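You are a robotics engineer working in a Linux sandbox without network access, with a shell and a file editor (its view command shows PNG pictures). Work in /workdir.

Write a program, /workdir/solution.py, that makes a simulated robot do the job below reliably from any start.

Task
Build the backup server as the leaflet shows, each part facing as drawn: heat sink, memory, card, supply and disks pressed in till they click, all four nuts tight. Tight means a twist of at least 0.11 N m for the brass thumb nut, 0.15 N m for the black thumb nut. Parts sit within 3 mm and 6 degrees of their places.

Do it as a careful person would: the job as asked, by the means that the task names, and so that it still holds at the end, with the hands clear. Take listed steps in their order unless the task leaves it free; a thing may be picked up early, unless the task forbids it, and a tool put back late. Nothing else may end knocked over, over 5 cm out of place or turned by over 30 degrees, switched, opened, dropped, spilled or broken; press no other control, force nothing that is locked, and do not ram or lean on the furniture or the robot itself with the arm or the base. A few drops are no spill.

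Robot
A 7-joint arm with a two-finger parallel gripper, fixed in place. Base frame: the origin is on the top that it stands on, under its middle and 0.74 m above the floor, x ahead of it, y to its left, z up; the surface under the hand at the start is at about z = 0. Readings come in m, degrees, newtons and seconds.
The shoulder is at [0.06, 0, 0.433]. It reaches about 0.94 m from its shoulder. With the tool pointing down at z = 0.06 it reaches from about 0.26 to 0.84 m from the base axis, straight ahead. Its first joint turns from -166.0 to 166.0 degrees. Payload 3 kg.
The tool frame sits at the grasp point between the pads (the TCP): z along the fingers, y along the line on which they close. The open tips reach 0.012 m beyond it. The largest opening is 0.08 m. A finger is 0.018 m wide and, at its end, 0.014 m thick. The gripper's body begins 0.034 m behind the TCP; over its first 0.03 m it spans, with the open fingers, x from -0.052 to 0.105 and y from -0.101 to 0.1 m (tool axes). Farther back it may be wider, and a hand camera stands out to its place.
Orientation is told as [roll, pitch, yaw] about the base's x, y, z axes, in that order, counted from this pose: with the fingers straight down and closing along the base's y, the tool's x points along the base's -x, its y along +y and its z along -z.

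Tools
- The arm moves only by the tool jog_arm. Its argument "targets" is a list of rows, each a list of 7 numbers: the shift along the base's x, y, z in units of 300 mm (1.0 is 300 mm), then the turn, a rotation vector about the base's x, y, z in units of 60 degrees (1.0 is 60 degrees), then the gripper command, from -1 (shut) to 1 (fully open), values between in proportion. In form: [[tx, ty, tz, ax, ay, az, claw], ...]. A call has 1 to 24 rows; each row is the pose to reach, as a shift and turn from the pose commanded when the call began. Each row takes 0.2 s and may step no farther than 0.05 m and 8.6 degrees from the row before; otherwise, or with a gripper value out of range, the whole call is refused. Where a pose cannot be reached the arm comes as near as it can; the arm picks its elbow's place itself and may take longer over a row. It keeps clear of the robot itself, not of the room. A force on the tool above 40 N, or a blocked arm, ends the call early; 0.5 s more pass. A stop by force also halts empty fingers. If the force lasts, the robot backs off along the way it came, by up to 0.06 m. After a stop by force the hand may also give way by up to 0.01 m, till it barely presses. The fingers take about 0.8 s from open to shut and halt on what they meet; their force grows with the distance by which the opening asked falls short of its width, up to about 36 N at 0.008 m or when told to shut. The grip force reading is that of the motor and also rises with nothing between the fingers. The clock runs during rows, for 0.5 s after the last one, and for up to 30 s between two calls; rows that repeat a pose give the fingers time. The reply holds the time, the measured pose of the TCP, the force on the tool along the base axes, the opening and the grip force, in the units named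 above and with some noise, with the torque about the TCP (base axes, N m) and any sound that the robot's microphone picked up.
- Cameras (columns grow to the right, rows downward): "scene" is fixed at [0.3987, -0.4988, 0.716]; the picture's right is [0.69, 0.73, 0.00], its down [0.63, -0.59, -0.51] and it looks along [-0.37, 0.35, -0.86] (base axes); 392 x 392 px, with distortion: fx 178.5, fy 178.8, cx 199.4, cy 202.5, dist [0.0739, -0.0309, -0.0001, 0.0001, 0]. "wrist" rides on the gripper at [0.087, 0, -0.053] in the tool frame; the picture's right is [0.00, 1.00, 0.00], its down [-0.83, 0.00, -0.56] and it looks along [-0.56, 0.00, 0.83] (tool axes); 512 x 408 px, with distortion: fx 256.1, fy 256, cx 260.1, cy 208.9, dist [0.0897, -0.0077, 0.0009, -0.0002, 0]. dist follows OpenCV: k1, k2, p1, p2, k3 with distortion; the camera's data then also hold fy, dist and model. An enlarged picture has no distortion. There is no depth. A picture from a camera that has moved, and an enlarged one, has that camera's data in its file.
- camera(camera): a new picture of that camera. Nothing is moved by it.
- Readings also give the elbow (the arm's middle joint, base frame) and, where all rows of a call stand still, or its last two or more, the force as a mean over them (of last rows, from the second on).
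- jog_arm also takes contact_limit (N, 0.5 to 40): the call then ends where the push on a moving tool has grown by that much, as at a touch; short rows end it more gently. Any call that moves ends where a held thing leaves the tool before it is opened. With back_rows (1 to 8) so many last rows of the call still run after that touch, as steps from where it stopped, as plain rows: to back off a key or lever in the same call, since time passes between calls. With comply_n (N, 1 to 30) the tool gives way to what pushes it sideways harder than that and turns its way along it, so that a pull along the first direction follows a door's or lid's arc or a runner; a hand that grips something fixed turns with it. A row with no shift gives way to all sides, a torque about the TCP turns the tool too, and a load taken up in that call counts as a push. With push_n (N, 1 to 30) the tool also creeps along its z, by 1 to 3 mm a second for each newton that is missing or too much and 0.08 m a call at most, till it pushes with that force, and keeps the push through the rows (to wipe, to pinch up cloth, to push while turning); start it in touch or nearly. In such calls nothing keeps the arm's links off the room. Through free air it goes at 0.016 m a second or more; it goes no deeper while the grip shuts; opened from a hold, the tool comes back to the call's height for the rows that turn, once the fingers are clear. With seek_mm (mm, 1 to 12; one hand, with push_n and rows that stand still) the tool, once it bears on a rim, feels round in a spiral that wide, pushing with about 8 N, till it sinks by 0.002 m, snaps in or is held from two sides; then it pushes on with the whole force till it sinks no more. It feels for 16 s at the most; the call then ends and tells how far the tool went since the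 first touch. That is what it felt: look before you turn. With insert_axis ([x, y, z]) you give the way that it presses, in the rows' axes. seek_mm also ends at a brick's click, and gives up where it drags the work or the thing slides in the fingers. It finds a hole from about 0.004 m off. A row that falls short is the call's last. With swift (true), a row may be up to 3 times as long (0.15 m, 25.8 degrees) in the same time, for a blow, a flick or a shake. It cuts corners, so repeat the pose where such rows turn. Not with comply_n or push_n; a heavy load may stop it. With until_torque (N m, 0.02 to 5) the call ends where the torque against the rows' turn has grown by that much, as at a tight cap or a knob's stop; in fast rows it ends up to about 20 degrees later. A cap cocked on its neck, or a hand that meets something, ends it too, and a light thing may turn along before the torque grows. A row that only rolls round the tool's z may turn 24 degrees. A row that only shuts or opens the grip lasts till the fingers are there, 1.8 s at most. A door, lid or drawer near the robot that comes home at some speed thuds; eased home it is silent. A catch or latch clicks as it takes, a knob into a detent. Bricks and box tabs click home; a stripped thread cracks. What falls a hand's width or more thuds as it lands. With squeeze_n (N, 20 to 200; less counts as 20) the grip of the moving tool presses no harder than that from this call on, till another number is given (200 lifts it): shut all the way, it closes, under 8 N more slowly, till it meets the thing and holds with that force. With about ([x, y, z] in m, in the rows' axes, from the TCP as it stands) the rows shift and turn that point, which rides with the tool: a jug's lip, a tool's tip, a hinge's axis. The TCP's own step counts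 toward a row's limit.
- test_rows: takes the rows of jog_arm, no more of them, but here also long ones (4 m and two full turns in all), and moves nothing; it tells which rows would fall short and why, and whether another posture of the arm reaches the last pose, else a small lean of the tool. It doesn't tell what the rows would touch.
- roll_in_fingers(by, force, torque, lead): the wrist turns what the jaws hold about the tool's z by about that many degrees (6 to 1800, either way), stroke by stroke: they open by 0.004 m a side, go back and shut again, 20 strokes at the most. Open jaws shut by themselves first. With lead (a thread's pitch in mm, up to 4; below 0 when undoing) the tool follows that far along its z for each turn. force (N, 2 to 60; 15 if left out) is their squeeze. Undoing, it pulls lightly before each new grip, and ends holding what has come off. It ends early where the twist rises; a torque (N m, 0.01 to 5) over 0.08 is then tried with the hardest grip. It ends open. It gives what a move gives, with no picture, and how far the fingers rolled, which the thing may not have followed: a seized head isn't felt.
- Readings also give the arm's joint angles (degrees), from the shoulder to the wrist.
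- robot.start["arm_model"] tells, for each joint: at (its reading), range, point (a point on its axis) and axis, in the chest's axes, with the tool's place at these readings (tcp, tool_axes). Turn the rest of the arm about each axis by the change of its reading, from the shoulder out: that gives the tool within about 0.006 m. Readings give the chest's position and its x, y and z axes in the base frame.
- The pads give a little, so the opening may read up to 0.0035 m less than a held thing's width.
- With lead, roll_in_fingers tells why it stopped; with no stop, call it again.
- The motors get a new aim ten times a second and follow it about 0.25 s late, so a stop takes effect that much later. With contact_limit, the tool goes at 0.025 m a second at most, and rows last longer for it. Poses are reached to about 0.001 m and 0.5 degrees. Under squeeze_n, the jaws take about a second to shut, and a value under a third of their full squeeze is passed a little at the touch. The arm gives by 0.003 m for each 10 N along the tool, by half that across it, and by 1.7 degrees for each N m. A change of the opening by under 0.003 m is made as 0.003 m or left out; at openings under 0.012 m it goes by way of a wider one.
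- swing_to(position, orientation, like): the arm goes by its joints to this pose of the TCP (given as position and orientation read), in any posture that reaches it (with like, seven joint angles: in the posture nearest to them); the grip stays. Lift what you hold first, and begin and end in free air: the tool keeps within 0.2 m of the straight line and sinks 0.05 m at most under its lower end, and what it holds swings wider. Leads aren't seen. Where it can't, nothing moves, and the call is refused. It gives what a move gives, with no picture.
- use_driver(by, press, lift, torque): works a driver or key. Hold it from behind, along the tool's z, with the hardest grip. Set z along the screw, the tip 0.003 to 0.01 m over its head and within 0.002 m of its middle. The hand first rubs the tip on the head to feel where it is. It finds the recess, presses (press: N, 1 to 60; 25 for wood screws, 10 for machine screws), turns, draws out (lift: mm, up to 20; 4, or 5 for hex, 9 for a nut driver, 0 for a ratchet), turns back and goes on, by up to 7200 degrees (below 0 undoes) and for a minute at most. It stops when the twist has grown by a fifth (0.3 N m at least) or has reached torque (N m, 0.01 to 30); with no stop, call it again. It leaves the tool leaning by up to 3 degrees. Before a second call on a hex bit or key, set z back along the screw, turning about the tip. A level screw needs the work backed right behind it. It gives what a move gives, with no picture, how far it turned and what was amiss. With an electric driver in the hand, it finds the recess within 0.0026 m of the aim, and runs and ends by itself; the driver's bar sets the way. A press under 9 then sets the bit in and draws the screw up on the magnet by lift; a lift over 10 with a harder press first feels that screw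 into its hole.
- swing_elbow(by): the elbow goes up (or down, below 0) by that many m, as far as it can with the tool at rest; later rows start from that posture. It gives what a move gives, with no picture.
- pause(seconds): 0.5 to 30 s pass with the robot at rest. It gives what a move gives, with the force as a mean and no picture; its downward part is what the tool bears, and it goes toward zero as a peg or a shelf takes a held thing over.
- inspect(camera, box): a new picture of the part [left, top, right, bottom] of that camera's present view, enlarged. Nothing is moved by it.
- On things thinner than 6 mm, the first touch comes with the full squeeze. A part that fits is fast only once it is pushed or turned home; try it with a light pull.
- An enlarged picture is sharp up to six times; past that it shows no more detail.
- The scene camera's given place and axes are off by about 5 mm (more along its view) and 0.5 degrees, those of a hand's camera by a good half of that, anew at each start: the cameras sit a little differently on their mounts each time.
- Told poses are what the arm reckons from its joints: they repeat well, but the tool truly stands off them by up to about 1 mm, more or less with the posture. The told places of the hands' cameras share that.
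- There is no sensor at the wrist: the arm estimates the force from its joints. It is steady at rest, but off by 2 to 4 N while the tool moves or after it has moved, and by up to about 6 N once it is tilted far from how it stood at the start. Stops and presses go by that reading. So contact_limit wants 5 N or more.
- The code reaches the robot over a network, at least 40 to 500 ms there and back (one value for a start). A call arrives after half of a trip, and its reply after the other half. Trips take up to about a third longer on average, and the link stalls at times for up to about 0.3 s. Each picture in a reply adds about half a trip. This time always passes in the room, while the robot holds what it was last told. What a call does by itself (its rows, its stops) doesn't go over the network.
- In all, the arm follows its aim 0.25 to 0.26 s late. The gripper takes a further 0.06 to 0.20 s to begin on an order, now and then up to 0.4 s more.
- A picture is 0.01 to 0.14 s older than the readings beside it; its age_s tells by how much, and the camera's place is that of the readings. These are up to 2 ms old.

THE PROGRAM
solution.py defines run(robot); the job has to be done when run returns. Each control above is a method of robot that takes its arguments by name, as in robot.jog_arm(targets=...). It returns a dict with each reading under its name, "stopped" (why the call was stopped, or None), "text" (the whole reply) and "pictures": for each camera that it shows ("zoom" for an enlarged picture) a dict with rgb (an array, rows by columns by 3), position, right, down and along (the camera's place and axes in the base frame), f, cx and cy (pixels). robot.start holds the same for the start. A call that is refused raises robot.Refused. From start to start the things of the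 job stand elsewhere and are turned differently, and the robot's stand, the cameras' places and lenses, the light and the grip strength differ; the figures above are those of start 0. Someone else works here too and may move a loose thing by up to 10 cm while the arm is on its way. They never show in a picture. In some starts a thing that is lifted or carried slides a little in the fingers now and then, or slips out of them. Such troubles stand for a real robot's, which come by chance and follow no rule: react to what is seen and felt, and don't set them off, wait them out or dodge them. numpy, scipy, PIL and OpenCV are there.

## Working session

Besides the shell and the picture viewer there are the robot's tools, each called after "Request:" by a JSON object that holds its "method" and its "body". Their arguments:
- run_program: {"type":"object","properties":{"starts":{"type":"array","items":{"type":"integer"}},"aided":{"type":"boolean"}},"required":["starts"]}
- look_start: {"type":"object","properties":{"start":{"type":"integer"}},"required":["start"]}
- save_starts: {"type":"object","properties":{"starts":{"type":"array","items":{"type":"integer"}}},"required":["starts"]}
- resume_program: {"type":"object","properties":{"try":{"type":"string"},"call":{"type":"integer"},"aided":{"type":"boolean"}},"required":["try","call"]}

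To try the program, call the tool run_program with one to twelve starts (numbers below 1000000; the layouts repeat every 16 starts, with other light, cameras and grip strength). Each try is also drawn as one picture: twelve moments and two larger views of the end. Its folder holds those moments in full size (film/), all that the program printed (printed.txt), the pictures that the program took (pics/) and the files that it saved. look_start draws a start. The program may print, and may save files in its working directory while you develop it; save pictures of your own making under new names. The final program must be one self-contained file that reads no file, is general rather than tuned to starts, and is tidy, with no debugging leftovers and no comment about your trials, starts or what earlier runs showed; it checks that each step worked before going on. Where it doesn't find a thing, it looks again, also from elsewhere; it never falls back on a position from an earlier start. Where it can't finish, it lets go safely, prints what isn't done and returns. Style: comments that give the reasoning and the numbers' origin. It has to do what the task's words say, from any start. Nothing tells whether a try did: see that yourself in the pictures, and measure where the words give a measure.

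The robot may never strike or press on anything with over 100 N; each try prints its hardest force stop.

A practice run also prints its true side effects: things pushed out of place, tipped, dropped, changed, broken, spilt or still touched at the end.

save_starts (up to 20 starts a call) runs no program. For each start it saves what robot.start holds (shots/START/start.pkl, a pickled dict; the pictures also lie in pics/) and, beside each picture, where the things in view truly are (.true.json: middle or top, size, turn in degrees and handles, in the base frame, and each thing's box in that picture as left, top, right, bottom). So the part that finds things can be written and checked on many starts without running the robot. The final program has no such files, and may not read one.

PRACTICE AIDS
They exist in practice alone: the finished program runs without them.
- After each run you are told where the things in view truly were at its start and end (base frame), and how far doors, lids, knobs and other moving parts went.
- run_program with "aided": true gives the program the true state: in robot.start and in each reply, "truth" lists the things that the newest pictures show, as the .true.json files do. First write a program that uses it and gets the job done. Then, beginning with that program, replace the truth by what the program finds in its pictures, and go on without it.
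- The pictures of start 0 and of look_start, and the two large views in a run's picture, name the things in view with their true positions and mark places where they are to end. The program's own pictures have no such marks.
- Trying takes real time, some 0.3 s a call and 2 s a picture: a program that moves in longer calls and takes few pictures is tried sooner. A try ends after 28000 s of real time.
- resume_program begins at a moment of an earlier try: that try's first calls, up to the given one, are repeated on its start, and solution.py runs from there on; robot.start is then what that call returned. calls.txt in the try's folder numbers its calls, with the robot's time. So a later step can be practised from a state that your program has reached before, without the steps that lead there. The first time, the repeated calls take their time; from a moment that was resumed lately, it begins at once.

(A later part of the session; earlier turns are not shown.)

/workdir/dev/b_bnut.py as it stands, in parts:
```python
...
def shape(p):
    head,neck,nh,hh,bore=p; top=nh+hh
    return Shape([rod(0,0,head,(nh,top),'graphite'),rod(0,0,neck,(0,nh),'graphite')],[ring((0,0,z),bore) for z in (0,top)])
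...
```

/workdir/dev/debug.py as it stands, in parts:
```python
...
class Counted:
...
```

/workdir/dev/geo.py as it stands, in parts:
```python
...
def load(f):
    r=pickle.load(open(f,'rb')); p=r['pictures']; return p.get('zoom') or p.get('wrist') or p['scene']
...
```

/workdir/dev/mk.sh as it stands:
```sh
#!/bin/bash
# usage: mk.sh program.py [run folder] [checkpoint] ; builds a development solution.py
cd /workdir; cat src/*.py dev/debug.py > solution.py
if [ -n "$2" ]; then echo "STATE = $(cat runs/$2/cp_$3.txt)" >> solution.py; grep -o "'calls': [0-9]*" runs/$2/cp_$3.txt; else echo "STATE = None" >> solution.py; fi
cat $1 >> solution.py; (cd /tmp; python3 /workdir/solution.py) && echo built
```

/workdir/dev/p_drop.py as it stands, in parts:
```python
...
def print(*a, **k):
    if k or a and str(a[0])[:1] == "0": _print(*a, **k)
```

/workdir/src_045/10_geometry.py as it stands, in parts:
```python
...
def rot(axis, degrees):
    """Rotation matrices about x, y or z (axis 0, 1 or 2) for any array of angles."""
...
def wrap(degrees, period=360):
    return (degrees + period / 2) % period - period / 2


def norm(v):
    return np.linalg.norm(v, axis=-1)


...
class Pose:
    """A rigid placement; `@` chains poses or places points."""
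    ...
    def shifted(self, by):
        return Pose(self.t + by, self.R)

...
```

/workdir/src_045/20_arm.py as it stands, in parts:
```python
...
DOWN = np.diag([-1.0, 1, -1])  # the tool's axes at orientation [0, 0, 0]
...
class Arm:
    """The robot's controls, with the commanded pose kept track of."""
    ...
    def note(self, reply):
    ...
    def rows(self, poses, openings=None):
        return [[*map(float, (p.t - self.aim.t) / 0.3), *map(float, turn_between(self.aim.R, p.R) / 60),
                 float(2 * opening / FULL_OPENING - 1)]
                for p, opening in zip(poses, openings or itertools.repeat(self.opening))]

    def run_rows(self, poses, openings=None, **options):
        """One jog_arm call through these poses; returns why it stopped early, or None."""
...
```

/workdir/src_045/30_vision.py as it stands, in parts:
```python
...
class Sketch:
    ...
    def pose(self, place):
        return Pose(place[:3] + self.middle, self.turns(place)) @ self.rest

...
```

```bash
cd /workdir && sed -n 1535,1556p runs/042_start78/trace.txt | cut -c1-620; echo; sed -n 3052,3072p runs/042_start71/trace.txt | cut -c1-620; echo; sed -n 176,188p runs/042_start68/trace.txt | cut -c1-620
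```

```text
1535 jog_arm 17 {'until_torque': 0.31} t 3098.3 [187.1 -60.2 143.7] [-0.4, 44.0, -82.9] F [-2.2, -3.0, -2.3] T [0.54, 0.4, 0.19] w 0.0207 34.9 q [-135  -43  108  170   72   79  -23] | roll: [0.0, -40.0]
1536 jog_arm 21 {} t 3105.1 [193.5 -49.1 143.4] [-0.3, 44.0, 21.1] F [2.2, -2.0, -0.2] T [0.07, 0.02, -0.04] w 0.0207 35.1 q [-97 -28 116 172  26  45 -37] | mean force: [1.11, -1.69, 0.12] / roll: [110.0, -20.0]
1537 jog_arm 17 {'until_torque': 0.31} t 3108.7 [192.3 -57.8 143. ] [-0.6, 44.0, -41.5] F [0.1, 1.8, -1.0] T [0.17, 0.38, -0.11] w 0.0207 35.1 q [-129  -29  115  167   46   60  -26] | roll: [160.0, -200.0] / stopped in row 11: the torque grew by the amount asked; the commanded pose is now the measured one
1538 jog_arm 15 {} t 3113.4 [193.3 -48.9 143.5] [0.0, 44.0, 21.9] F [1.4, -3.1, 0.6] T [0.21, 0.18, -0.04] w 0.0213 34.5 q [-97 -28 116 172  26  44 -37] | mean force: [1.13, -2.22, 0.65] / roll: [110.0, -20.0]
1539 jog_arm 18 {'until_torque': 0.31} t 3118.7 [186.8 -60.9 143.1] [0.2, 43.5, -82.2] F [-1.0, -6.1, -2.5] T [0.34, 0.45, 0.2] w 0.0207 34.7 q [-143  -28  111  171   64   65  -18] | roll: [0.0, -40.0]
1540 jog_arm 20 {} t 3124.6 [193.7 -48.9 143.5] [0.0, 43.9, 21.9] F [2.6, -1.8, 0.2] T [0.25, 0.16, 0.07] w 0.0207 35.1 q [-97 -28 116 172  26  44 -37] | mean force: [1.82, -1.29, 0.21] / roll: [110.0, -20.0]
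1541 jog_arm 16 {'until_torque': 0.31} t 3128.6 [186.8 -61.1 142.9] [0.1, 43.8, -82.0] F [-0.3, -5.6, -2.2] T [0.32, 0.43, 0.14] w 0.0207 35.2 q [-144  -28  112  171   63   65  -18] | roll: [0.0, -40.0]
1542 jog_arm 20 {} t 3134.6 [193.5 -48.9 143.2] [0.0, 44.2, 21.6] F [0.9, -1.4, -0.3] T [0.14, 0.16, 0.13] w 0.0207 34.6 q [-97 -28 116 172  26  45 -37] | mean force: [0.11, -1.63, -0.28] / roll: [110.0, -20.0]
1543 jog_arm 16 {'until_torque': 0.31} t 3138.6 [186.8 -60.8 142.8] [0.2, 43.7, -82.1] F [1.4, -6.6, -1.1] T [0.34, 0.58, 0.26] w 0.0207 34.7 q [-144  -28  112  171   64   65  -19] | roll: [0.0, -30.0]
1544 jog_arm 20 {} t 3144.6 [193.7 -49.  142.7] [-0.1, 44.2, 21.8] F [1.9, -1.7, -0.6] T [0.23, 0.3, 0.09] w 0.0207 35.2 q [-97 -28 117 172  26  45 -37] | mean force: [0.92, -1.58, -0.51] / roll: [110.0, -20.0]
1545 jog_arm 16 {'until_torque': 0.31} t 3148.6 [186.7 -60.7 142.2] [0.0, 43.5, -82.2] F [-2.7, -6.8, -2.0] T [0.5, 0.39, -0.02] w 0.0207 34.9 q [-143  -28  112  171   64   65  -19] | roll: [0.0, -30.0]
1546 jog_arm 20 {} t 3154.6 [193.5 -48.9 142.7] [-0.3, 43.8, 21.7] F [1.4, -1.6, 0.8] T [0.18, 0.15, 0.17] w 0.0207 35.1 q [-97 -28 116 172  26  44 -37] | mean force: [0.9, -1.41, 0.71] / roll: [110.0, -20.0]
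1547 jog_arm 16 {'until_torque': 0.31} t 3158.7 [186.8 -60.7 142. ] [0.4, 43.7, -81.5] F [-0.2, -4.5, -1.6] T [0.33, 0.36, 0.38] w 0.0207 34.7 q [-144  -28  112  171   64   65  -19] | roll: [0.0, -30.0]
1548 jog_arm 20 {} t 3165.2 [193.3 -48.8 142.5] [0.0, 44.0, 22.0] F [0.7, -2.2, -0.5] T [0.1, 0.27, 0.07] w 0.0207 35.4 q [-97 -28 117 172  26  44 -37] | mean force: [0.49, -1.71, 0.19] / roll: [110.0, -20.0]
1549 jog_arm 16 {'until_torque': 0.31} t 3170.9 [187.4 -68.9 148.2] [0.3, 43.6, -82.4] F [-1.8, -1.0, -1.3] T [0.45, 0.09, -0.04] w 0.0 27.7 q [-143  -28  109  170   62   66  -18] | roll: [10.0, -120.0] / stops so far: 1, the hardest at 51 N / stopped in row 16: the force on the tool passed its limit at 51 N (the readings are from after the stop); the commanded pose is now the measured one
1550 jog_arm 20 {} t 3177.3 [193.1 -49.2 142.7] [0.1, 44.0, 21.8] F [1.9, -4.0, 1.7] T [0.18, 0.23, 0.12] w 0.0207 35.0 q [-104  -22  118  173   14   42  -29] | mean force: [1.48, -3.11, 0.5] / roll: [110.0, -20.0] / stops so far: 1, the hardest at 51 N
1551 jog_arm 16 {'until_torque': 0.31} t 3179.0 [193.8 -51.  142.6] [-0.1, 43.8, 7.5] F [0.7, 0.3, -0.7] T [0.07, 0.41, -0.1] w 0.0207 35.0 q [-113  -22  119  171   20   45  -27] | roll: [180.0, -200.0] / stops so far: 1, the hardest at 51 N / stopped in row 3: the torque grew by the amount asked; the commanded pose is now the measured one
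1552 jog_arm 7 {} t 3182.1 [193.4 -49.  142.1] [0.2, 44.2, 22.0] F [0.7, -0.5, 0.3] T [0.22, 0.28, 0.1] w 0.0216 34.9 q [-105  -22  119  173   14   42  -29] | mean force: [0.62, -0.04, 0.43] / roll: [110.0, -20.0] / stops so far: 1, the hardest at 51 N
1553 jog_arm 19 {'until_torque': 0.31} t 3184.1 [195.6 -52.5 142.1] [0.3, 43.9, -2.9] F [1.3, -1.1, 0.5] T [0.05, 0.16, 0.01] w 0.0207 35.1 q [-118  -23  120  169   25   49  -27] | roll: [170.0, -200.0] / stops so far: 1, the hardest at 51 N / stopped in row 6: the torque grew by the amount asked; the commanded pose is now the measured one
1554 jog_arm 9 {} t 3187.4 [192.3 -49.5 143. ] [-0.1, 44.1, 22.0] F [2.7, -3.7, 0.3] T [0.2, 0.29, -0.01] w 0.0216 35.1 q [-104  -22  118  173   15   42  -29] | mean force: [2.35, -2.79, 0.22] / roll: [110.0, -20.0] / stops so far: 1, the hardest at 51 N
1555 jog_arm 19 {'until_torque': 0.31} t 3189.7 [193.7 -52.  142.9] [0.0, 43.9, 0.7] F [-0.1, 0.8, 1.0] T [0.26, 0.28, 0.2] w 0.0207 34.8 q [-116  -22  119  170   23   48  -27] | roll: [180.0, -200.0] / stops so far: 1, the hardest at 51 N / stopped in row 5: the torque grew by the amount asked; the commanded pose is now the measured one
1556 jog_arm 9 {} t 3193.1 [193.3 -48.8 142.6] [0.1, 44.0, 21.9] F [0.1, -1.0, -0.5] T [0.39, 0.41, -0.04] w 0.0216 34.9 q [-104  -22  118  173   15   42  -29] | mean force: [0.27, -0.57, -0.89] / roll: [110.0, -20.0] / stops so far: 1, the hardest at 51 N

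3051 jog_arm 12 {'until_torque': 0.31} t 4924.6 [189.3 -59.1 143.2] [0.0, 44.0, -80.7] F [-0.5, -3.6, 7.8] T [-0.01, 0.27, -0.35] w 0.0215 40.4 q [-25   7 -18 173  40  45  -2] | roll: [0.0, -110.0] / stops so far: 3, the hardest at 41 N
3052 jog_arm 16 {} t 4929.7 [195.4 -48.3 142.8] [0.1, 44.1, 19.4] F [1.3, -5.1, 1.8] T [0.33, -0.24, -0.28] w 0.0207 39.7 q [  1   8  -6 172 -23  45  -2] | mean force: [0.47, -4.17, 1.46] / roll: [120.0, -210.0] / stops so far: 3, the hardest at 41 N
3053 jog_arm 12 {'until_torque': 0.31} t 4932.7 [189.2 -58.9 142.8] [0.3, 44.1, -80.6] F [-0.4, -5.9, 2.1] T [0.3, -0.19, -0.42] w 0.0207 40.3 q [-25   7 -18 173  40  45  -3] | roll: [0.0, -110.0] / stops so far: 3, the hardest at 41 N
3054 jog_arm 16 {} t 4937.6 [195.1 -48.3 142.5] [-0.1, 44.0, 19.5] F [1.8, -5.9, 2.1] T [0.38, -0.15, -0.55] w 0.0211 39.8 q [  1   8  -6 172 -24  44  -1] | mean force: [1.23, -4.79, 1.75] / roll: [120.0, -30.0] / stops so far: 3, the hardest at 41 N
3055 jog_arm 12 {'until_torque': 0.31} t 4940.6 [188.9 -58.2 142.3] [0.2, 43.9, -80.9] F [-0.8, -4.0, 2.4] T [0.0, 0.11, -0.39] w 0.0211 40.2 q [-25   7 -18 174  41  45  -3] | roll: [0.0, -110.0] / stops so far: 3, the hardest at 41 N
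3056 jog_arm 16 {} t 4945.1 [195.5 -47.9 141.9] [0.0, 44.2, 19.4] F [0.3, -4.5, 1.1] T [0.24, -0.23, -0.61] w 0.0215 40.3 q [  1   8  -6 171 -23  44  -1] | mean force: [0.11, -3.67, 1.0] / roll: [120.0, -30.0] / stops so far: 3, the hardest at 41 N
3057 jog_arm 12 {'until_torque': 0.31} t 4947.2 [195.  -54.9 142.2] [0.1, 44.2, -29.5] F [-0.7, -3.4, 4.2] T [-0.2, 0.0, -0.51] w 0.0215 39.7 q [-12   9 -11 169   8  46  -2] | roll: [120.0, -210.0] / stops so far: 3, the hardest at 41 N / stopped in row 7: the torque grew by the amount asked; the commanded pose is now the measured one
3058 jog_arm 10 {} t 4950.5 [195.3 -48.5 142.1] [0.4, 43.9, 19.3] F [0.2, -3.5, 1.6] T [0.37, -0.22, -0.38] w 0.0207 39.6 q [  0   8  -6 172 -23  44  -2] | mean force: [0.34, -3.13, 0.85] / roll: [120.0, -210.0] / stops so far: 3, the hardest at 41 N
3059 jog_arm 12 {'until_torque': 0.31} t 4951.9 [195.6 -50.1 142.1] [0.5, 44.0, 7.0] F [0.9, -0.9, 0.6] T [0.25, -0.15, -0.52] w 0.0207 40.2 q [ -3   8  -7 170 -14  45  -2] | roll: [120.0, -210.0] / stops so far: 3, the hardest at 41 N / stopped in row 2: the torque grew by the amount asked; the commanded pose is now the measured one
3060 jog_arm 6 {} t 4954.5 [195.5 -48.1 143. ] [0.0, 44.0, 19.2] F [0.6, -0.2, 5.0] T [0.48, -0.12, -0.62] w 0.0215 40.6 q [  0   8  -6 172 -23  44  -2] | mean force: [0.05, -3.53, 1.52] / roll: [120.0, -210.0] / stops so far: 3, the hardest at 41 N
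3061 jog_arm 12 {'until_torque': 0.31} t 4955.6 [196.3 -49.4 143. ] [-0.1, 44.0, 8.9] F [1.3, -2.0, 1.9] T [0.16, -0.04, -0.65] w 0.0207 39.9 q [ -2   8  -7 170 -16  45  -2] | roll: [120.0, -210.0] / stops so far: 3, the hardest at 41 N / stopped in row 3: the torque grew by the amount asked; the commanded pose is now the measured one
3062 jog_arm 6 {} t 4958.1 [195.7 -47.8 142.6] [0.5, 44.0, 19.8] F [-0.8, -2.4, 0.7] T [0.47, -0.08, -0.49] w 0.0215 40.2 q [  0   8  -6 172 -23  44  -2] | mean force: [-1.03, -2.23, 1.02] / roll: [120.0, -210.0] / stops so far: 3, the hardest at 41 N
3063 jog_arm 12 {'until_torque': 0.31} t 4959.6 [197.6 -51.2 142.3] [0.6, 43.9, -3.4] F [2.3, -1.5, 0.8] T [0.11, -0.09, -0.47] w 0.0207 40.2 q [ -5   9  -8 169  -8  46  -3] | roll: [120.0, -210.0] / stops so far: 3, the hardest at 41 N / stopped in row 4: the torque grew by the amount asked; the commanded pose is now the measured one
3064 jog_arm 7 {} t 4962.8 [194.7 -48.2 142.5] [0.7, 44.0, 20.3] F [0.1, -4.9, 0.7] T [-0.01, -0.47, -0.69] w 0.0215 40.0 q [  0   8  -6 172 -23  44  -2] | mean force: [0.02, -1.86, 0.73] / roll: [120.0, -30.0] / stops so far: 3, the hardest at 41 N
3065 jog_arm 12 {'until_torque': 0.31} t 4963.7 [194.5 -48.4 142.4] [0.2, 44.0, 18.8] F [-1.0, -4.1, 2.0] T [0.25, -0.13, -0.5] w 0.0215 39.6 q [  0   8  -6 172 -23  44  -2] | roll: [120.0, -210.0] / stops so far: 3, the hardest at 41 N / stopped in row 2: the torque grew by the amount asked; the commanded pose is now the measured one
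3066 jog_arm 5 {} t 4965.9 [195.2 -48.  142.3] [0.6, 44.0, 20.0] F [0.3, -3.0, 1.3] T [0.43, -0.18, -0.51] w 0.0215 40.1 q [  0   8  -6 172 -23  44  -2] | mean force: [0.1, -3.13, 1.11] / roll: [120.0, -210.0] / stops so far: 3, the hardest at 41 N
3067 jog_arm 19 {'until_torque': 0.31} t 4969.0 [201.4 -57.8 147.9] [0.5, 43.7, -26.1] F [0.0, -3.0, 2.5] T [0.2, -0.09, -0.4] w 0.0 31.1 q [-12   8 -11 168   5  48  -2] | roll: [120.0, -210.0] / stops so far: 4, the hardest at 43 N / stopped in row 11: the force on the tool passed its limit at 43 N (the readings are from after the stop); the commanded pose is now the measured one
3068 jog_arm 2 {} t 4970.6 [201.3 -57.8 147.9] [0.5, 43.7, -26.0] F [-0.7, -2.4, 2.3] T [0.19, -0.05, -0.4] w 0.03 0.1 q [-12   8 -11 168   5  48  -2] | mean force: [-0.59, -2.61, 2.49] / roll: [120.0, -210.0] / stops so far: 4, the hardest at 43 N
3069 jog_arm 2 {} t 4971.7 [194.8 -54.7 142.3] [0.2, 43.9, -30.5] F [-0.4, -3.0, 2.0] T [0.38, -0.18, -0.45] w 0.03 0.0 q [-12   9 -12 169   8  46  -2] | roll: [120.0, -210.0] / stops so far: 4, the hardest at 43 N
3070 jog_arm 6 {} t 4973.6 [206.5 -61.2 157.1] [0.2, 43.9, -30.4] F [-1.1, -3.5, 0.5] T [0.25, -0.03, -0.55] w 0.03 0.1 q [-13   6 -12 168   6  51  -1] | roll: [120.0, -210.0] / stops so far: 4, the hardest at 43 N
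3071 jog_arm 3 {} t 4974.8 [224.1 -72.4 178.7] [0.2, 44.0, -30.4] F [0.2, -1.5, 1.3] T [0.01, 0.14, -0.54] w 0.03 0.0 q [-13   2 -13 165   4  56   0] | roll: [110.0, -210.0] / stops so far: 4, the hardest at 43 N

176 jog_arm 10 {} t 295.0 [195.8 147.2  44.9] [0.1, -20.2, -158.0] F [1.1, -1.7, -0.1] T [0.0, 0.01, 0.06] w 0.0171 33.1 q [  35   33   15  166   41    1 -194] | mean force: [0.64, -0.96, -0.07] / roll: [60.0, -10.0]
177 jog_arm 12 {'until_torque': 0.27} t 298.1 [195.8 145.   45. ] [0.2, -19.8, 158.1] F [1.7, -3.4, 0.5] T [0.21, 0.1, -0.14] w 0.0171 32.9 q [  -6   45   40  167   50  -16 -178] | roll: [0.0, -60.0]
178 jog_arm 18 {} t 302.9 [195.4 146.9  44.8] [0.1, -19.7, -158.0] F [-1.0, -2.1, -0.4] T [0.23, -0.02, -0.05] w 0.0168 33.0 q [  34   33   16  166   40    0 -194] | mean force: [-0.39, -2.56, 0.21] / roll: [60.0, -10.0]
179 jog_arm 14 {'until_torque': 0.27} t 306.8 [195.6 145.2  44.9] [-0.2, -19.9, 158.3] F [-1.8, 2.1, 0.0] T [-0.19, -0.17, 0.01] w 0.0168 33.1 q [  -8   46   41  167   52  -17 -181] | roll: [0.0, -60.0]
180 jog_arm 18 {} t 311.7 [195.7 147.3  44.7] [-0.1, -20.1, -157.7] F [-0.9, -3.1, 0.1] T [0.23, -0.03, -0.05] w 0.0168 32.9 q [  34   33   15  165   41    1 -195] | mean force: [-1.52, -2.86, 0.36] / roll: [60.0, -10.0]
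181 jog_arm 14 {'until_torque': 0.27} t 315.2 [195.4 145.3  43.9] [0.0, -20.1, 158.1] F [-0.6, -0.3, -3.5] T [0.12, -0.05, -0.08] w 0.0168 33.0 q [  -8   47   41  166   54  -17 -182] | roll: [0.0, -60.0]
182 jog_arm 19 {} t 321.9 [195.5 147.4  45. ] [0.0, -20.3, -157.7] F [-0.2, -1.1, -1.9] T [0.13, 0.0, -0.02] w 0.0168 33.4 q [  34   33   15  166   39    1 -193] | mean force: [-0.79, -1.42, -1.91] / roll: [60.0, -10.0]
183 jog_arm 15 {'until_torque': 0.27} t 326.1 [196.  146.3  44.3] [-0.1, -19.7, 158.1] F [-2.9, 0.5, -0.1] T [0.02, -0.18, 0.08] w 0.0168 33.1 q [  -8   47   42  166   56  -18 -183] | roll: [0.0, -60.0] / stops so far: 1, the hardest at 47 N / stopped in row 15: the force on the tool passed its limit at 47 N (the readings are from after the stop); the commanded pose is now the measured one
184 jog_arm 19 {} t 332.3 [195.3 147.1  45.2] [-0.1, -19.9, -157.7] F [0.2, 2.5, -0.3] T [-0.07, 0.19, 0.08] w 0.0171 33.3 q [  34   33   16  166   40    1 -194] | mean force: [-0.32, 1.61, -0.61] / roll: [60.0, -10.0] / stops so far: 1, the hardest at 47 N
185 jog_arm 15 {'until_torque': 0.27} t 336.0 [195.4 146.7  45.1] [-0.1, -20.0, 158.3] F [0.1, 5.0, 0.1] T [0.24, 0.18, 0.09] w 0.0168 33.5 q [  -8   47   43  166   57  -18 -185] | roll: [0.0, -60.0] / stops so far: 1, the hardest at 47 N
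186 jog_arm 19 {} t 341.5 [195.4 147.1  45.3] [-0.1, -20.2, -157.9] F [-1.9, -1.8, 1.6] T [0.3, -0.05, 0.0] w 0.0171 33.2 q [  36   33   15  165   44    2 -197] | mean force: [-1.93, -1.32, 0.54] / roll: [60.0, -10.0] / stops so far: 1, the hardest at 47 N
187 jog_arm 15 {'until_torque': 0.27} t 345.2 [195.6 146.7  45.2] [0.0, -20.0, 158.2] F [-1.9, 2.9, 0.9] T [0.3, -0.02, -0.03] w 0.0168 33.2 q [  -7   46   42  166   54  -17 -182] | roll: [0.0, -60.0] / stops so far: 1, the hardest at 47 N
188 jog_arm 19 {} t 350.7 [195.4 146.8  45.8] [0.1, -20.0, -157.9] F [-0.3, -0.3, -1.2] T [0.19, 0.22, -0.02] w 0.0171 33.6 q [  34   32   15  166   39    1 -193] | mean force: [-0.59, -0.45, -1.17] / roll: [60.0, -10.0] / stops so far: 1, the hardest at 47 N
```

```bash
cd /workdir && cat dev/debug.py; cat dev/t_pace.py | head -40; cat dev/strokes.py | head -30; cat dev/p_tight.py | head -40; sed -n 1,60p src/60_building.py; sed -n 325,380p src/60_building.py; cat src/70_main.py
```

```text
import pickle, time, base64, zlib, re
np.set_printoptions(suppress=True, linewidth=220, precision=2)
_log = open("log.txt", "a")
def LOG(*a):
    print(*[("%.2f" % x if isinstance(x, float) else x) for x in a], file=_log, flush=True)
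_shots = [0]; _calls = [0]
_shoot = Scene.shoot; _truth = [None]
def _fixtures(scene):
    return [(next((k.name for k in HOLDERS if HOLDERS[k] is t.kind), None) or (2000 * t.kind.hull.halves[0, :2]).tolist(), t.pose.t.tolist(), t.pose.R.tolist()) for t in scene.fixtures]
def _shoot_saved(self, box):
    view = _shoot(self, box); _shots[0] += 1
    state = dict(rgb=cv2.imencode(".png", view.rgb)[1], told=(view.told.t, view.told.R), f=view.f, centre=view.centre, mount=(self.mount.t, self.mount.R), white=self.white,
                 tool=(self.arm.pose.t, self.arm.pose.R), width=self.arm.width, things=[(t.kind.name, t.pose.t, t.pose.R) for t in self.things], fixtures=_fixtures(self), truth=_truth[0])
    view.name = "v%03d" % _shots[0]
    pickle.dump(state, open(view.name + ".pkl", "wb"))
    return view
Scene.shoot = _shoot_saved
_trace = open("trace.txt", "a")
class Counted:
    def __init__(self, robot):
        self._robot = robot; self.start = robot.start; self.Refused = robot.Refused
    def __getattr__(self, name):
        def call(**k):
            _calls[0] += 1
            short = {a: b for a, b in k.items() if a not in ("targets", "position", "orientation", "like", "camera")}
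            try:
                r = getattr(self._robot, name)(**k)
            except self._robot.Refused as e:
                _calls[0] -= 1; print("--", name, {a: np.round(b, 3).tolist() for a, b in k.items() if a != "targets"}, "REFUSED", e, file=_trace, flush=True); raise
            text = [l for l in r["text"].split("\n") if l and not re.match(r"(time_s|position|orientation|ft_force|wrist_torque|width|grasp_force|joint angles|elbow|chest)", l)]
            if name == "inspect": _truth[0] = r.get("truth"); print(_calls[0], "v%03d" % (_shots[0] + 1), file=_trace, flush=True)
            elif "position" in r: print(_calls[0], name, len(k.get("targets", [])), short, "t", r["time_s"], np.array(r["position"]) * 1000, r["orientation"], "F", r["ft_force"], "T", r["wrist_torque"], "w", r["width"], r["grasp_force"], ("q %s" % np.round(r["joint angles"]).astype(int)), "|", " / ".join(text).replace("joints allow a turn about the tool's z of", "roll"), file=_trace, flush=True)
            else: print(_calls[0], name, " / ".join(text)[:300], file=_trace, flush=True)
            return r
        return call
_KIND = {k.name: k for k in KINDS + [CHASSIS, LEAFLET]}
def checkpoint(scene, name, builder=None):
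    P = lambda p: (p.t.tolist(), p.R.tolist())
    arm = scene.arm
    state = dict(calls=_calls[0], shots=_shots[0], mount=P(scene.mount), white=list(map(float, scene.white)), camera=P(scene.camera), aim=P(arm.aim), opening=arm.opening,
                 lens={k: (np.array(v).tolist() if k != "rgb" else v.shape) for k, v in scene.lens.items() if k in ("rgb", "f", "cx", "cy", "dist")},
                 things=[(t.kind.name, P(t.pose), t.fitted) for t in scene.things], leaflet=P(scene.leaflet.pose), fixtures=_fixtures(scene),
                 bench=builder and builder.bench and P(builder.bench), steps=builder and [scene.things.index(s.thing) for s in builder.steps if s.thing])
    open("cp_%s.txt" % name, "w").write(repr(state)); LOG("== checkpoint", name, _calls[0], "cpu", time.process_time(), "t", arm.reply["time_s"], "MB", __import__("resource").getrusage(0).ru_maxrss // 1024)
def restore(robot, state):
    _calls[0], _shots[0] = state["calls"], state["shots"]
    if "position" not in robot.start: robot.start = robot.pause(seconds=0.5)
    arm = Arm(robot); arm.opening = state["opening"]; arm.aim = Pose(*state["aim"])
    scene = Scene.__new__(Scene); scene.arm = arm; scene.lens = dict(state["lens"]); scene.lens["rgb"] = np.zeros(state["lens"]["rgb"], np.uint8)
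    scene.camera, scene.mount, scene.white = Pose(*state["camera"]), Pose(*state["mount"]), np.array(state["white"])
    scene.things, scene.sketches, scene.lost, scene.seats = [], {}, [], []
    scene.fixtures = [Thing(HOLDERS[_KIND[k]] if isinstance(k, str) else fixture(*k, (0, 8)), Pose(t, R)) for k, t, R in state.get('fixtures', [])]
    for name, pose, fitted in state["things"]:
        scene.things.append(Thing(_KIND[name], Pose(*pose))); scene.things[-1].fitted = fitted
    scene.chassis = scene.things[0]; scene.leaflet = Thing(LEAFLET, Pose(*state["leaflet"]))
    return scene
import re,sys,glob,numpy as np
for run in sorted(glob.glob('/workdir/runs/040_*')):
    prev=None; groups={}
    for l in open(run+'/trace.txt'):
        m=re.search(r"^(\d+) jog_arm (\d+) (\{.*\}) t \S+ \[([^]]*)\] \[([^]]*)\].* q \[([^]]*)\]",l)
        if not m: continue
        q=np.array(m[6].split(),float); pos=np.array(m[4].split(),float); yaw=float(m[5].split(',')[2])
        if 'until_torque' in m[3] and prev is not None and 'torque grew' not in l:
            d=abs((yaw-prev[1]+180)%360-180)
            groups.setdefault((round(pos[2]/100),)+tuple((pos[:2]/60).round()),[]).append((d,abs(q-prev[0])[:4].max(),abs(q-prev[0])[4:6].max(),int(m[2]),'passed its limit' in l,np.linalg.norm((pos-prev[2])[:2])))
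        prev=q,yaw,pos
    for k,v in groups.items():
        v=np.array(v,float)
        if len(v)>5: print(run[-2:],len(v),'stroke %.0f big joints %.0f wrist %.0f rows %.0f  per row %.1f  stops %d  drift %.1f'%(*np.median(v[:,:4],0),np.median(v[:,1]/v[:,3]),v[:,4].sum(),np.median(v[:,5])))
import re,sys
for run in sys.argv[1:]:
    out=''
    for l in open(f'/workdir/runs/{run}/log.txt'):
        if l.startswith('turning'): out+='\n'+run[4:]+' L%s R%s: '%(l.split()[5],l.split()[-1][:2])
        elif l.startswith('  nut '): out+='[%.1f]'%float(l.strip().rstrip(']').split()[-1])
        elif l.startswith('    0 '):
            out+=(' %s '%l.split()[1] if 'torque' in l else '.' if l.rstrip().endswith('None') else 'X')
    print(out,end='')
print()
def run(robot):
    robot = Counted(robot)
    scene = Scene(Arm(robot)); b = Builder(scene); arm = scene.arm; steps = leaflet_steps()
    scene.set_up(); scene.survey(KINDS)
    leaned = int(abs(scene.chassis.pose.t[1]) * 1000 + 0.5) < 20
    def yaw(nut, what):
        arm.go(arm.aim.shifted(0.05 * Z))
        r = robot.camera(camera="wrist")
        arm.go(arm.aim.shifted(-0.05 * Z), step=0.008)
        t = [t for t in r["truth"] if t["name"] == nut.kind.name and norm(np.array(t["centre"]) - nut.middle) < 0.02]
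        LOG("YAW", what, [(x["yaw"], x["centre"], x.get("foot_top_z")) for x in t])
    for step in (steps[0], steps[2], steps[17], steps[19]):
        if step.kind in PITCH:
            for t in scene.loose(step.kind): t.attempts = 10 * (t.pose.tilt > 30)
            b.put_in(step)
            keep = b.grips[step.kind]
            if leaned:
                b.grips[step.kind] = [g for g in keep if 28 < abs(math.degrees(math.asin(0.9999 * g.tool.R[2, 0]))) < 42]
                room = b.stroke_room; b.stroke_room = lambda *a: min(room(*a), 30)
            b.tighten(step); b.grips[step.kind] = keep
            if leaned: b.stroke_room = room
            nut = step.thing
            grip, _ = b.turning_grip(nut, 0, Clearance(scene.obstacles(nut), 0.03))
            tool = nut.pose @ grip.tool
            arm.set_opening(grip.opening(8 * MM)); b.come_over(tool @ BACK, tool); arm.settle(tool)
            yaw(nut, "own")
            def roll(by, T, **k):
                try:
                    r = arm.note(robot.roll_in_fingers(by=by, torque=T, lead=math.copysign(PITCH[step.kind] / MM, by), **k)); arm.aim = arm.pose
                    LOG("ROLL", by, T, [l for l in r["text"].split("\n") if not re.match(r"(time_s|position|orientation|ft_force|wrist_torque|width|grasp_force|joint|elbow|chest)", l)])
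                except robot.Refused as e: LOG("ROLL refused", e)
                arm.set_opening(grip.opening(8 * MM)); arm.go(tool); yaw(nut, "%d %.2f" % (by, T))
            for T in (0.11, 0.15, 0.2, 0.3): roll(60, T)
            roll(-150, 0.5, force=40)
            for T in (0.05, 0.11, 0.15, 0.2, 0.3): roll(360 if T < 0.12 else 60, T)
            b.back_off(); b.rise()
        else:
            b.put_in(step)
# ---------------------------------------------------------------------------------------------------------------------
# Building, in the leaflet's order
# ---------------------------------------------------------------------------------------------------------------------

ATTEMPTS = 16  # at each step
PITCH = {BRASS_NUT: 0.8 * MM, BLACK_NUT: 1 * MM}  # M5 and M6
TIGHT = {BRASS_NUT: 0.11, BLACK_NUT: 0.15}  # N m, from the task
TORQUE_DOUBT = 0.16  # N m; the arm's estimate wanders by up to this much


class Step:
    """A part's seat in the frame of its base. `entry` is how far above that it first meets a rim or stud, and `slack`
    how far above it a light push leaves it (mm)."""

    def __init__(self, kind, base, place, height, entry, slack=0, clicks=False):
        self.kind, self.base, self.seat = kind, base, at(*place, height)
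        self.entry, self.slack, self.clicks = entry * MM, slack * MM, clicks
        self.thing, self.done = None, False
        self.to_turn = 0  # for a nut on its stud: the degrees that it has yet to go, by reckoning


def leaflet_steps():
    return ([Step(BOARD, CHASSIS, BOARD_PLACE, STANDOFF, 15)]
            + [Step(BRASS_NUT, BOARD, hole, BOARD_TOP, 12, 5) for hole in HOLES]
            + [Step(PROCESSOR, BOARD, SOCKET, BOARD_TOP, 12, 0.8)]  # the fingertips come to rest on the socket's rim
            + [Step(HEAT_SINK, BOARD, SOCKET, BOARD_TOP + 6, 6, 2, True)]
            + [Step(MEMORY, BOARD, slot, BOARD_TOP, 7, 8, True) for slot in MEMORY_SLOTS]
            + [Step(CARD, BOARD, CARD_SLOT, BOARD_TOP, 7, 7, True)]
            + [Step(SUPPLY, CHASSIS, SUPPLY_PLACE, FLOOR, 14, 2, True)]
            + [Step(FAN, CHASSIS, place, FLOOR, 24) for place in FAN_PLACES]
            + [Step(DISKS[colour], CHASSIS, bay, FLOOR, 55, 3, True) for colour, bay in zip(DISK_ORDER, BAYS)]
            + [Step(BAR, CHASSIS, (POSTS[0][0], 0), SHOULDER_OF_POST, 22.3)]
            + [Step(BLACK_NUT, CHASSIS, post, SHOULDER_OF_POST + 10.2, 12.1, 6.2) for post in POSTS])


class Builder(Handler):
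    def __init__(self, scene):
        super().__init__(scene)
        self.steps = leaflet_steps()
        self.unseen = None  # the step whose base was not seen where it should be

    def base(self, step):
        return next(thing for thing in self.scene.things if thing.kind is step.base)

    def seat(self, step):
        return self.base(step).pose @ step.seat

    def measure_base(self, step, least=0.33):
        """Measures the chassis or the board round a seat, and moves all that is built so far along with it.
        Returns whether it could."""
        base, scene, pivot = self.base(step), self.scene, Pose(step.seat.t)
        view = scene.close_up(self.seat(step).t[None], 0.045 + step.kind.shape.radius)
        near, far = (fit(base.kind.shape, base.pose, [view], (shift, shift, 0.7, 0.2, 0.2, shift / 3), pivot)
                     for shift in (1.5, 5))
        pose, sureness = far if far[1] > near[1] + 0.05 else near
        LOG("  base", view.name, near[1], far[1], ((pose @ step.seat).t - self.seat(step).t) / MM, turn_between(base.pose.R, pose.R))
        if sureness > least:
            scene.move_build(pose @ base.pose.inv)
        return sureness > least

    def give_up(self):
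        """Puts down what the hand holds and gets it clear."""
        try:
            self.recover()
            if self.held:
                self.put_back()
        except (Trouble, self.arm.robot.Refused) as trouble:
            print("The hand may not be clear:", trouble)

    def do(self, step):
        for attempt in range(ATTEMPTS):
            try:
                if attempt:
                    self.recover()
                if not step.thing:
                    self.put_in(step)
                if step.kind in PITCH:
                    self.tighten(step)
                step.done = True
                return
            except Lost:
                raise
            except (Trouble, self.arm.robot.Refused) as trouble:
                print(f"{step.kind.name}: {trouble}")
                LOG("TROUBLE", _calls[0], trouble)
                if isinstance(trouble, Hindered) and self.intent and not self.has_dropped():
                    self.failures.append(self.intent)
        raise Trouble("gave up on the " + step.kind.name)


def run(robot):
    scene = Scene(Arm(robot))
    builder, doubtful = Builder(scene), []
    steps = builder.steps
    try:
        for look in (scene.set_up, scene.survey):
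            try:
                look()
            except (Trouble, robot.Refused) as trouble:
                print("Looking once more:", trouble)
                look()
        for step in steps:
            builder.do(step)
        doubtful = builder.review()
    except (Trouble, robot.Refused) as trouble:
        print("Stopped:", trouble)
        builder.give_up()
    left = [step.kind.name for step in steps if not step.done]
    print("Not done: " + ", ".join(left) if left else "The server is built.")
    if doubtful:
        print("Not seen in place at the end: " + ", ".join(step.kind.name for step in doubtful))
```

```bash
cd /workdir && python3 - <<'E'
import glob,json
L=[l.split() for l in open('runs/045_start109/calls.txt')]
ins=[int(l[0]) for l in L if l[3] in('inspect','camera')]
fs=sorted(glob.glob('runs/045_start109/pics/*_zoom.json'),key=lambda f:int(f.split('/')[-1].split('_')[0]))
print(len(ins),len(fs))
for c in (1668,1681,1682,1701,1702):
    f=fs[ins.index(c)]; print(c,f,json.load(open(f)))
E
grep -n "^BACK" src/*.py; grep -n "mount" src/45_scene.py | head; sed -n 1,200p src/10_geometry.py | grep -n "def \|class "
```

```text
216 216
1668 runs/045_start109/pics/1744_zoom.json {'position': [0.3389, 0.0117, 0.2529], 'right': [0.9539, 0.3003, 0.0087], 'down': [0.2444, -0.7927, 0.5584], 'along': [0.1746, -0.5305, -0.8295], 'f': 1116.6, 'cx': 230.5, 'cy': 187.1, 'age_s': 0.039}
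1681 runs/045_start109/pics/1757_zoom.json {'position': [0.3115, 0.0147, 0.2384], 'right': [0.8367, 0.5476, -0.002], 'down': [0.4072, -0.6198, 0.6709], 'along': [0.3661, -0.5621, -0.7416], 'f': 509.2, 'cx': 249.5, 'cy': 230.5, 'age_s': 0.036}
1682 runs/045_start109/pics/1758_zoom.json {'position': [0.3115, 0.0147, 0.2384], 'right': [0.8368, 0.5476, -0.0019], 'down': [0.4072, -0.6198, 0.6709], 'along': [0.3661, -0.5621, -0.7416], 'f': 1032.0, 'cx': 238.4, 'cy': 196.4, 'age_s': 0.019}
1701 runs/045_start109/pics/1777_zoom.json {'position': [0.2897, -0.055, 0.258], 'right': [0.202, 0.9794, 0.0015], 'down': [0.8478, -0.1756, 0.5004], 'along': [0.4902, -0.0998, -0.8659], 'f': 516.0, 'cx': 248.4, 'cy': 220.2, 'age_s': 0.019}
1702 runs/045_start109/pics/1778_zoom.json {'position': [0.2897, -0.055, 0.258], 'right': [0.202, 0.9794, 0.0014], 'down': [0.8478, -0.1756, 0.5004], 'along': [0.4903, -0.0998, -0.8659], 'f': 984.2, 'cx': 233.7, 'cy': 181.7, 'age_s': 0.035}
src/50_handling.py:30:BACK = Pose(-0.05 * Z)  # drawn back like this from a grip, the camera has a good view of the part
68:        self.mount, self.white = Pose(), None
89:        return View(picture, self.mount, self.screens(), self.white)
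101:        local = (self.arm.pose @ self.camera @ self.mount).inv @ points
224:        """Finds the chassis, learns from it how the camera is mounted, and finds the leaflet behind it."""
233:        self.mount, pose = calibrate(CHASSIS.shape, pose, views)
238:            view.camera = view.told @ self.mount
243:        LOG("mount", self.mount.t / MM, turn_between(np.eye(3), self.mount.R), "chassis", pose.t / MM, pose.yaw,
24:class Trouble(Exception):
28:class Hindered(Trouble):
32:class Lost(Trouble):
36:def rot(axis, degrees):
48:def turn_by(rotation_vector):
52:def turn_between(first, second):
57:def wrap(degrees, period=360):
61:def norm(v):
65:def unit(v):
69:class Pose:
72:    def __init__(self, t=(0, 0, 0), R=np.eye(3)):
75:    def __matmul__(self, other):
81:    def inv(self):
85:    def yaw(self):
89:    def tilt(self):
92:    def squared(self):
96:    def shifted(self, by):
99:    def towards(self, other, share):
103:def at(x, y, z, yaw=0):
108:class Boxes:
111:    def __init__(self, centres, axes, halves):
115:    def of(spans):
121:    def join(sets):
125:    def placed(self, pose):
128:    def lattice(self, spacing):
136:    def distances(self, points):
140:    def gaps(self, origins, turns, others, far=0.04):
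```

```bash
cd /workdir && cat > dev/p_spike.py <<'E'
def run(robot):
    print(robot.start["text"])
    robot = Counted(robot); arm = Arm(robot); arm.opening = 0
    r = robot.camera(camera="wrist")
    nuts = [t for t in r["truth"] if "black" in t["name"]]
    print(nuts)
    c = min((np.array(t["centre"]) for t in nuts), key=lambda c: norm(c - arm.pose.t)) if nuts else arm.pose.t
    if norm((c - arm.pose.t)[:2]) > 0.01: c = arm.pose.t
    first = arm.pose; room = wrap(Pose(R=first.R @ DOWN).yaw - 33.2); print("room", room, c, first.t)
    axis = Pose(first.t + first.R[:, 2] * ((c - first.t)[:2] @ first.R[:2, 2]) / (first.R[:2, 2] @ first.R[:2, 2]))
    tool = lambda a: axis @ Pose(R=rot(2, a)) @ axis.inv @ first
    arc = [tool(a).shifted(-0.0005 * Z) for a in np.linspace(0, -2 * room, 20)][1:]
    print(robot.test_rows(targets=arm.rows(arc))["text"])
    robot.camera(camera="scene")
    print(arm.run_rows(arc, until_torque=0.31)); print(arm.reply["text"])
    robot.camera(camera="scene")
E
bash dev/mk.sh dev/p_spike.py
```

```text
built
```

Request:
{"method": "resume_program", "body": {"try": "045_start109", "call": 1685, "aided": true}}

```text
start 109: the program ran to its end; ended at 3204 s after 5 calls; force stops 1, the hardest at 84 N; side effects: bs top1 is still touched; picture: runs/046_start109/film.png
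truly, at the start (base frame, m): server chassis middle [0.271, -0.001, 0.065], turned -87.0 degrees; mainboard middle [0.315, 0.391, 0.02], turned -91.0 degrees; processor middle [0.16, 0.425, 0.019], turned -91.0 degrees; cooling fan middle [0.225, -0.205, 0.033], turned -90.0 degrees; cooling fan middle [0.263, -0.312, 0.033], turned 177.0 degrees; clamp bar middle [0.275, -0.418, 0.013], turned -90.0 degrees; brass thumb nut middle [0.04, 0.312, 0.009], turned -70.0 degrees; brass thumb nut middle [0.151, 0.241, 0.019], turned -91.0 degrees; heat sink middle [0.159, 0.355, 0.024], turned -91.0 degrees; memory module middle [0.356, 0.25, 0.023], turned -91.0 degrees; memory module middle [0.306, 0.252, 0.023], turned -91.0 degrees; network card middle [0.241, 0.253, 0.031], turned -91.0 degrees; hard disk middle [0.341, -0.225, 0.068], turned -90.0 degrees; hard disk middle [0.295, -0.225, 0.068], turned -90.0 degrees; hard disk middle [0.387, -0.225, 0.068], turned -90.0 degrees; hard disk middle [0.387, -0.33, 0.068], turned -90.0 degrees
truly, at the end (base frame, m): server chassis middle [0.271, 0.001, 0.065], turned -88.0 degrees; mainboard middle [0.234, 0.082, 0.027], turned -88.0 degrees; cooling fan middle [0.323, -0.008, 0.033], turned -88.0 degrees; cooling fan middle [0.223, -0.013, 0.033], turned 92.0 degrees; clamp bar middle [0.275, -0.075, 0.114], turned -87.0 degrees; brass thumb nut middle [0.28, 0.031, 0.029], turned 23.0 degrees; brass thumb nut middle [0.182, 0.133, 0.029], turned -152.0 degrees; heat sink middle [0.206, 0.049, 0.04], turned -87.0 degrees; memory module middle [0.262, 0.099, 0.033], turned -87.0 degrees; memory module middle [0.285, 0.1, 0.033], turned -88.0 degrees; network card middle [0.228, 0.133, 0.041], turned -88.0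 degrees; power supply middle [0.342, 0.089, 0.028], turned -88.0 degrees; hard disk middle [0.342, -0.096, 0.068], turned -87.0 degrees; hard disk middle [0.238, -0.1, 0.068], turned -87.0 degrees; hard disk middle [0.264, -0.099, 0.068], turned -87.0 degrees; hard disk middle [0.29, -0.098, 0.068], turned -88.0 degrees
time_s: 3201.8
position: [0.3644, -0.0703, 0.146]
orientation: [-0.1, -8.1, 3.5]
ft_force: [-5.6, 2.8, 12.7]
mean force: [-0.19, -1.12, -0.23]
wrist_torque: [0.08, 0.03, -0.37]
width: 0.0219
grasp_force: 27.6
joint angles: [-47.2, 15.3, 43.7, 169.1, 48.3, -12.6, -57.1]
elbow: [0.198, -0.065, 0.722]
joints allow a turn about the tool's z of: [210.0, -270.0]
chest position: [-0.0, 0.0002, 0.4329]
chest axes: [[1.0, 0.0, 0.0002], [0.0, 1.0, -0.0001], [-0.0002, 0.0001, 1.0]]
[]
room -29.69999999999999 [ 0.36 -0.07  0.15] [ 0.36 -0.07  0.15]
every row is in reach
stopped in row 3: the force on the tool passed its limit at 84 N (the readings are from after the stop); the commanded pose is now the measured one
time_s: 3203.3
position: [0.3655, -0.0707, 0.1428]
orientation: [0.0, -8.2, 5.4]
ft_force: [-0.6, -0.1, -10.8]
wrist_torque: [-0.01, -0.12, -0.1]
width: 0.0219
grasp_force: 28.3
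joint angles: [-47.7, 16.5, 43.4, 168.9, 46.8, -13.2, -58.4]
elbow: [0.2012, -0.0711, 0.7191]
joints allow a turn about the tool's z of: [210.0, -260.0]
chest position: [-0.0, 0.0002, 0.4329]
chest axes: [[1.0, 0.0, 0.0002], [0.0, 1.0, -0.0002], [-0.0002, 0.0002, 1.0]]
stops so far: 1, the hardest at 84 N
stopped in row 3: the force on the tool passed its limit at 84 N (the readings are from after the stop); the commanded pose is now the measured one
```

```bash
cd /workdir && cp solution_045.txt solution.py; ls runs | tail -2; cat runs/046*/trace.txt | cut -c1-500; ls runs/046*/pics
```

```text
045_start99
046_start109
1 camera taken
2 test_rows every row is in reach
3 camera taken
4 jog_arm 19 {'until_torque': 0.31} t 3203.3 [365.5 -70.7 142.8] [0.0, -8.2, 5.4] F [-0.6, -0.1, -10.8] T [-0.01, -0.12, -0.1] w 0.0219 28.3 q [-48  16  43 169  47 -13 -58] | roll: [210.0, -260.0] / stops so far: 1, the hardest at 84 N / stopped in row 3: the force on the tool passed its limit at 84 N (the readings are from after the stop); the commanded pose is now the measured one
5 camera taken
1763_wrist.json
1763_wrist.png
1765_scene.json
1765_scene.png
1767_scene.json
1767_scene.png
```

```bash
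cd /workdir && python3 - <<'E'
import cv2,numpy as np
p='runs/046_start109/pics/'
a=[cv2.imread(p+f) for f in('1763_wrist.png','1765_scene.png','1767_scene.png')]
a=[cv2.resize(i,None,fx=700/i.shape[0],fy=700/i.shape[0],interpolation=cv2.INTER_CUBIC) for i in a[:2]]
cv2.imwrite('/tmp/m.png',np.hstack(a))
E
cat > dev/p_spike.py <<'E'
def run(robot):
    robot = Counted(robot); arm = Arm(robot); arm.opening = 0
    for _ in range(4): robot.pause(seconds=0.5)
    robot.inspect(camera="wrist", box=[180, 150, 340, 278])
    for _ in range(2): arm.note(robot.jog_arm(targets=[[0,0,0,0,0,0,-1]] * 4))
    for _ in range(6): arm.note(robot.jog_arm(targets=[[0,0,0,0,0,-0.1,-1]]))
    robot.inspect(camera="wrist", box=[180, 150, 340, 278])
E
bash dev/mk.sh dev/p_spike.py
```

```text
built
```

View /tmp/m.png

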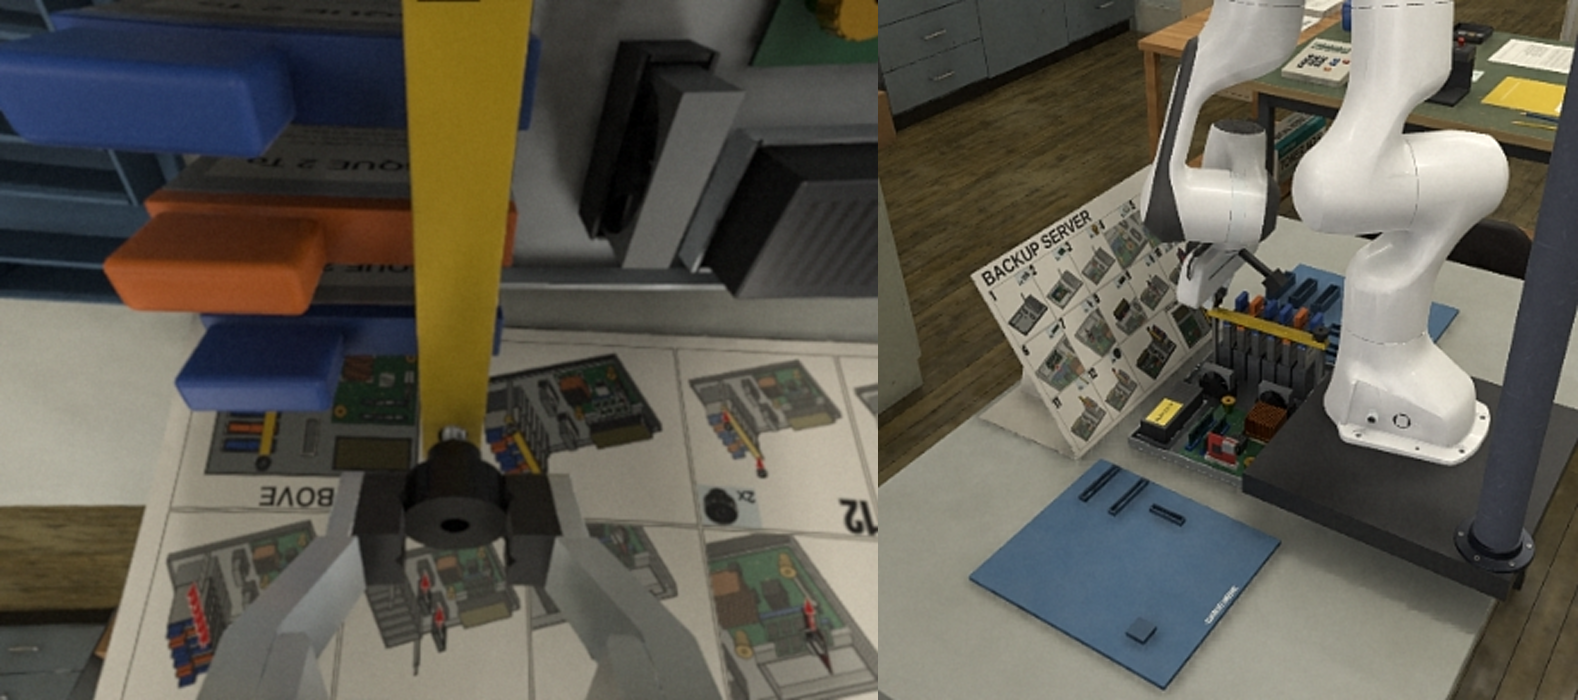

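Request:
{"method": "resume_program", "body": {"try": "045_start109", "call": 1685, "aided": true}}

```text
start 109: the program ran to its end; ended at 3215 s after 14 calls; force stops 1, the hardest at 86 N; side effects: bs top1 is still touched; picture: runs/047_start109/film.png
truly, at the start (base frame, m): server chassis middle [0.271, -0.001, 0.065], turned -87.0 degrees; mainboard middle [0.315, 0.391, 0.02], turned -91.0 degrees; processor middle [0.16, 0.425, 0.019], turned -91.0 degrees; cooling fan middle [0.225, -0.205, 0.033], turned -90.0 degrees; cooling fan middle [0.263, -0.312, 0.033], turned 177.0 degrees; clamp bar middle [0.275, -0.418, 0.013], turned -90.0 degrees; brass thumb nut middle [0.04, 0.312, 0.009], turned -70.0 degrees; brass thumb nut middle [0.151, 0.241, 0.019], turned -91.0 degrees; heat sink middle [0.159, 0.355, 0.024], turned -91.0 degrees; memory module middle [0.356, 0.25, 0.023], turned -91.0 degrees; memory module middle [0.306, 0.252, 0.023], turned -91.0 degrees; network card middle [0.241, 0.253, 0.031], turned -91.0 degrees; hard disk middle [0.341, -0.225, 0.068], turned -90.0 degrees; hard disk middle [0.295, -0.225, 0.068], turned -90.0 degrees; hard disk middle [0.387, -0.225, 0.068], turned -90.0 degrees; hard disk middle [0.387, -0.33, 0.068], turned -90.0 degrees
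truly, at the end (base frame, m): server chassis middle [0.272, 0.002, 0.065], turned -87.0 degrees; mainboard middle [0.235, 0.082, 0.027], turned -87.0 degrees; cooling fan middle [0.324, -0.007, 0.033], turned -87.0 degrees; cooling fan middle [0.224, -0.012, 0.033], turned 93.0 degrees; clamp bar middle [0.276, -0.075, 0.114], turned -87.0 degrees; brass thumb nut middle [0.281, 0.031, 0.029], turned 23.0 degrees; brass thumb nut middle [0.182, 0.133, 0.029], turned -152.0 degrees; heat sink middle [0.206, 0.049, 0.04], turned -87.0 degrees; memory module middle [0.262, 0.1, 0.033], turned -87.0 degrees; memory module middle [0.285, 0.101, 0.033], turned -88.0 degrees; network card middle [0.228, 0.134, 0.041], turned -88.0 degrees; power supply middle [0.342, 0.09, 0.028], turned -87.0 degrees; hard disk middle [0.343, -0.095, 0.068], turned -87.0 degrees; hard disk middle [0.239, -0.1, 0.068], turned -86.0 degrees; hard disk middle [0.265, -0.099, 0.068], turned -87.0 degrees; hard disk middle [0.291, -0.097, 0.068], turned -87.0 degrees
```

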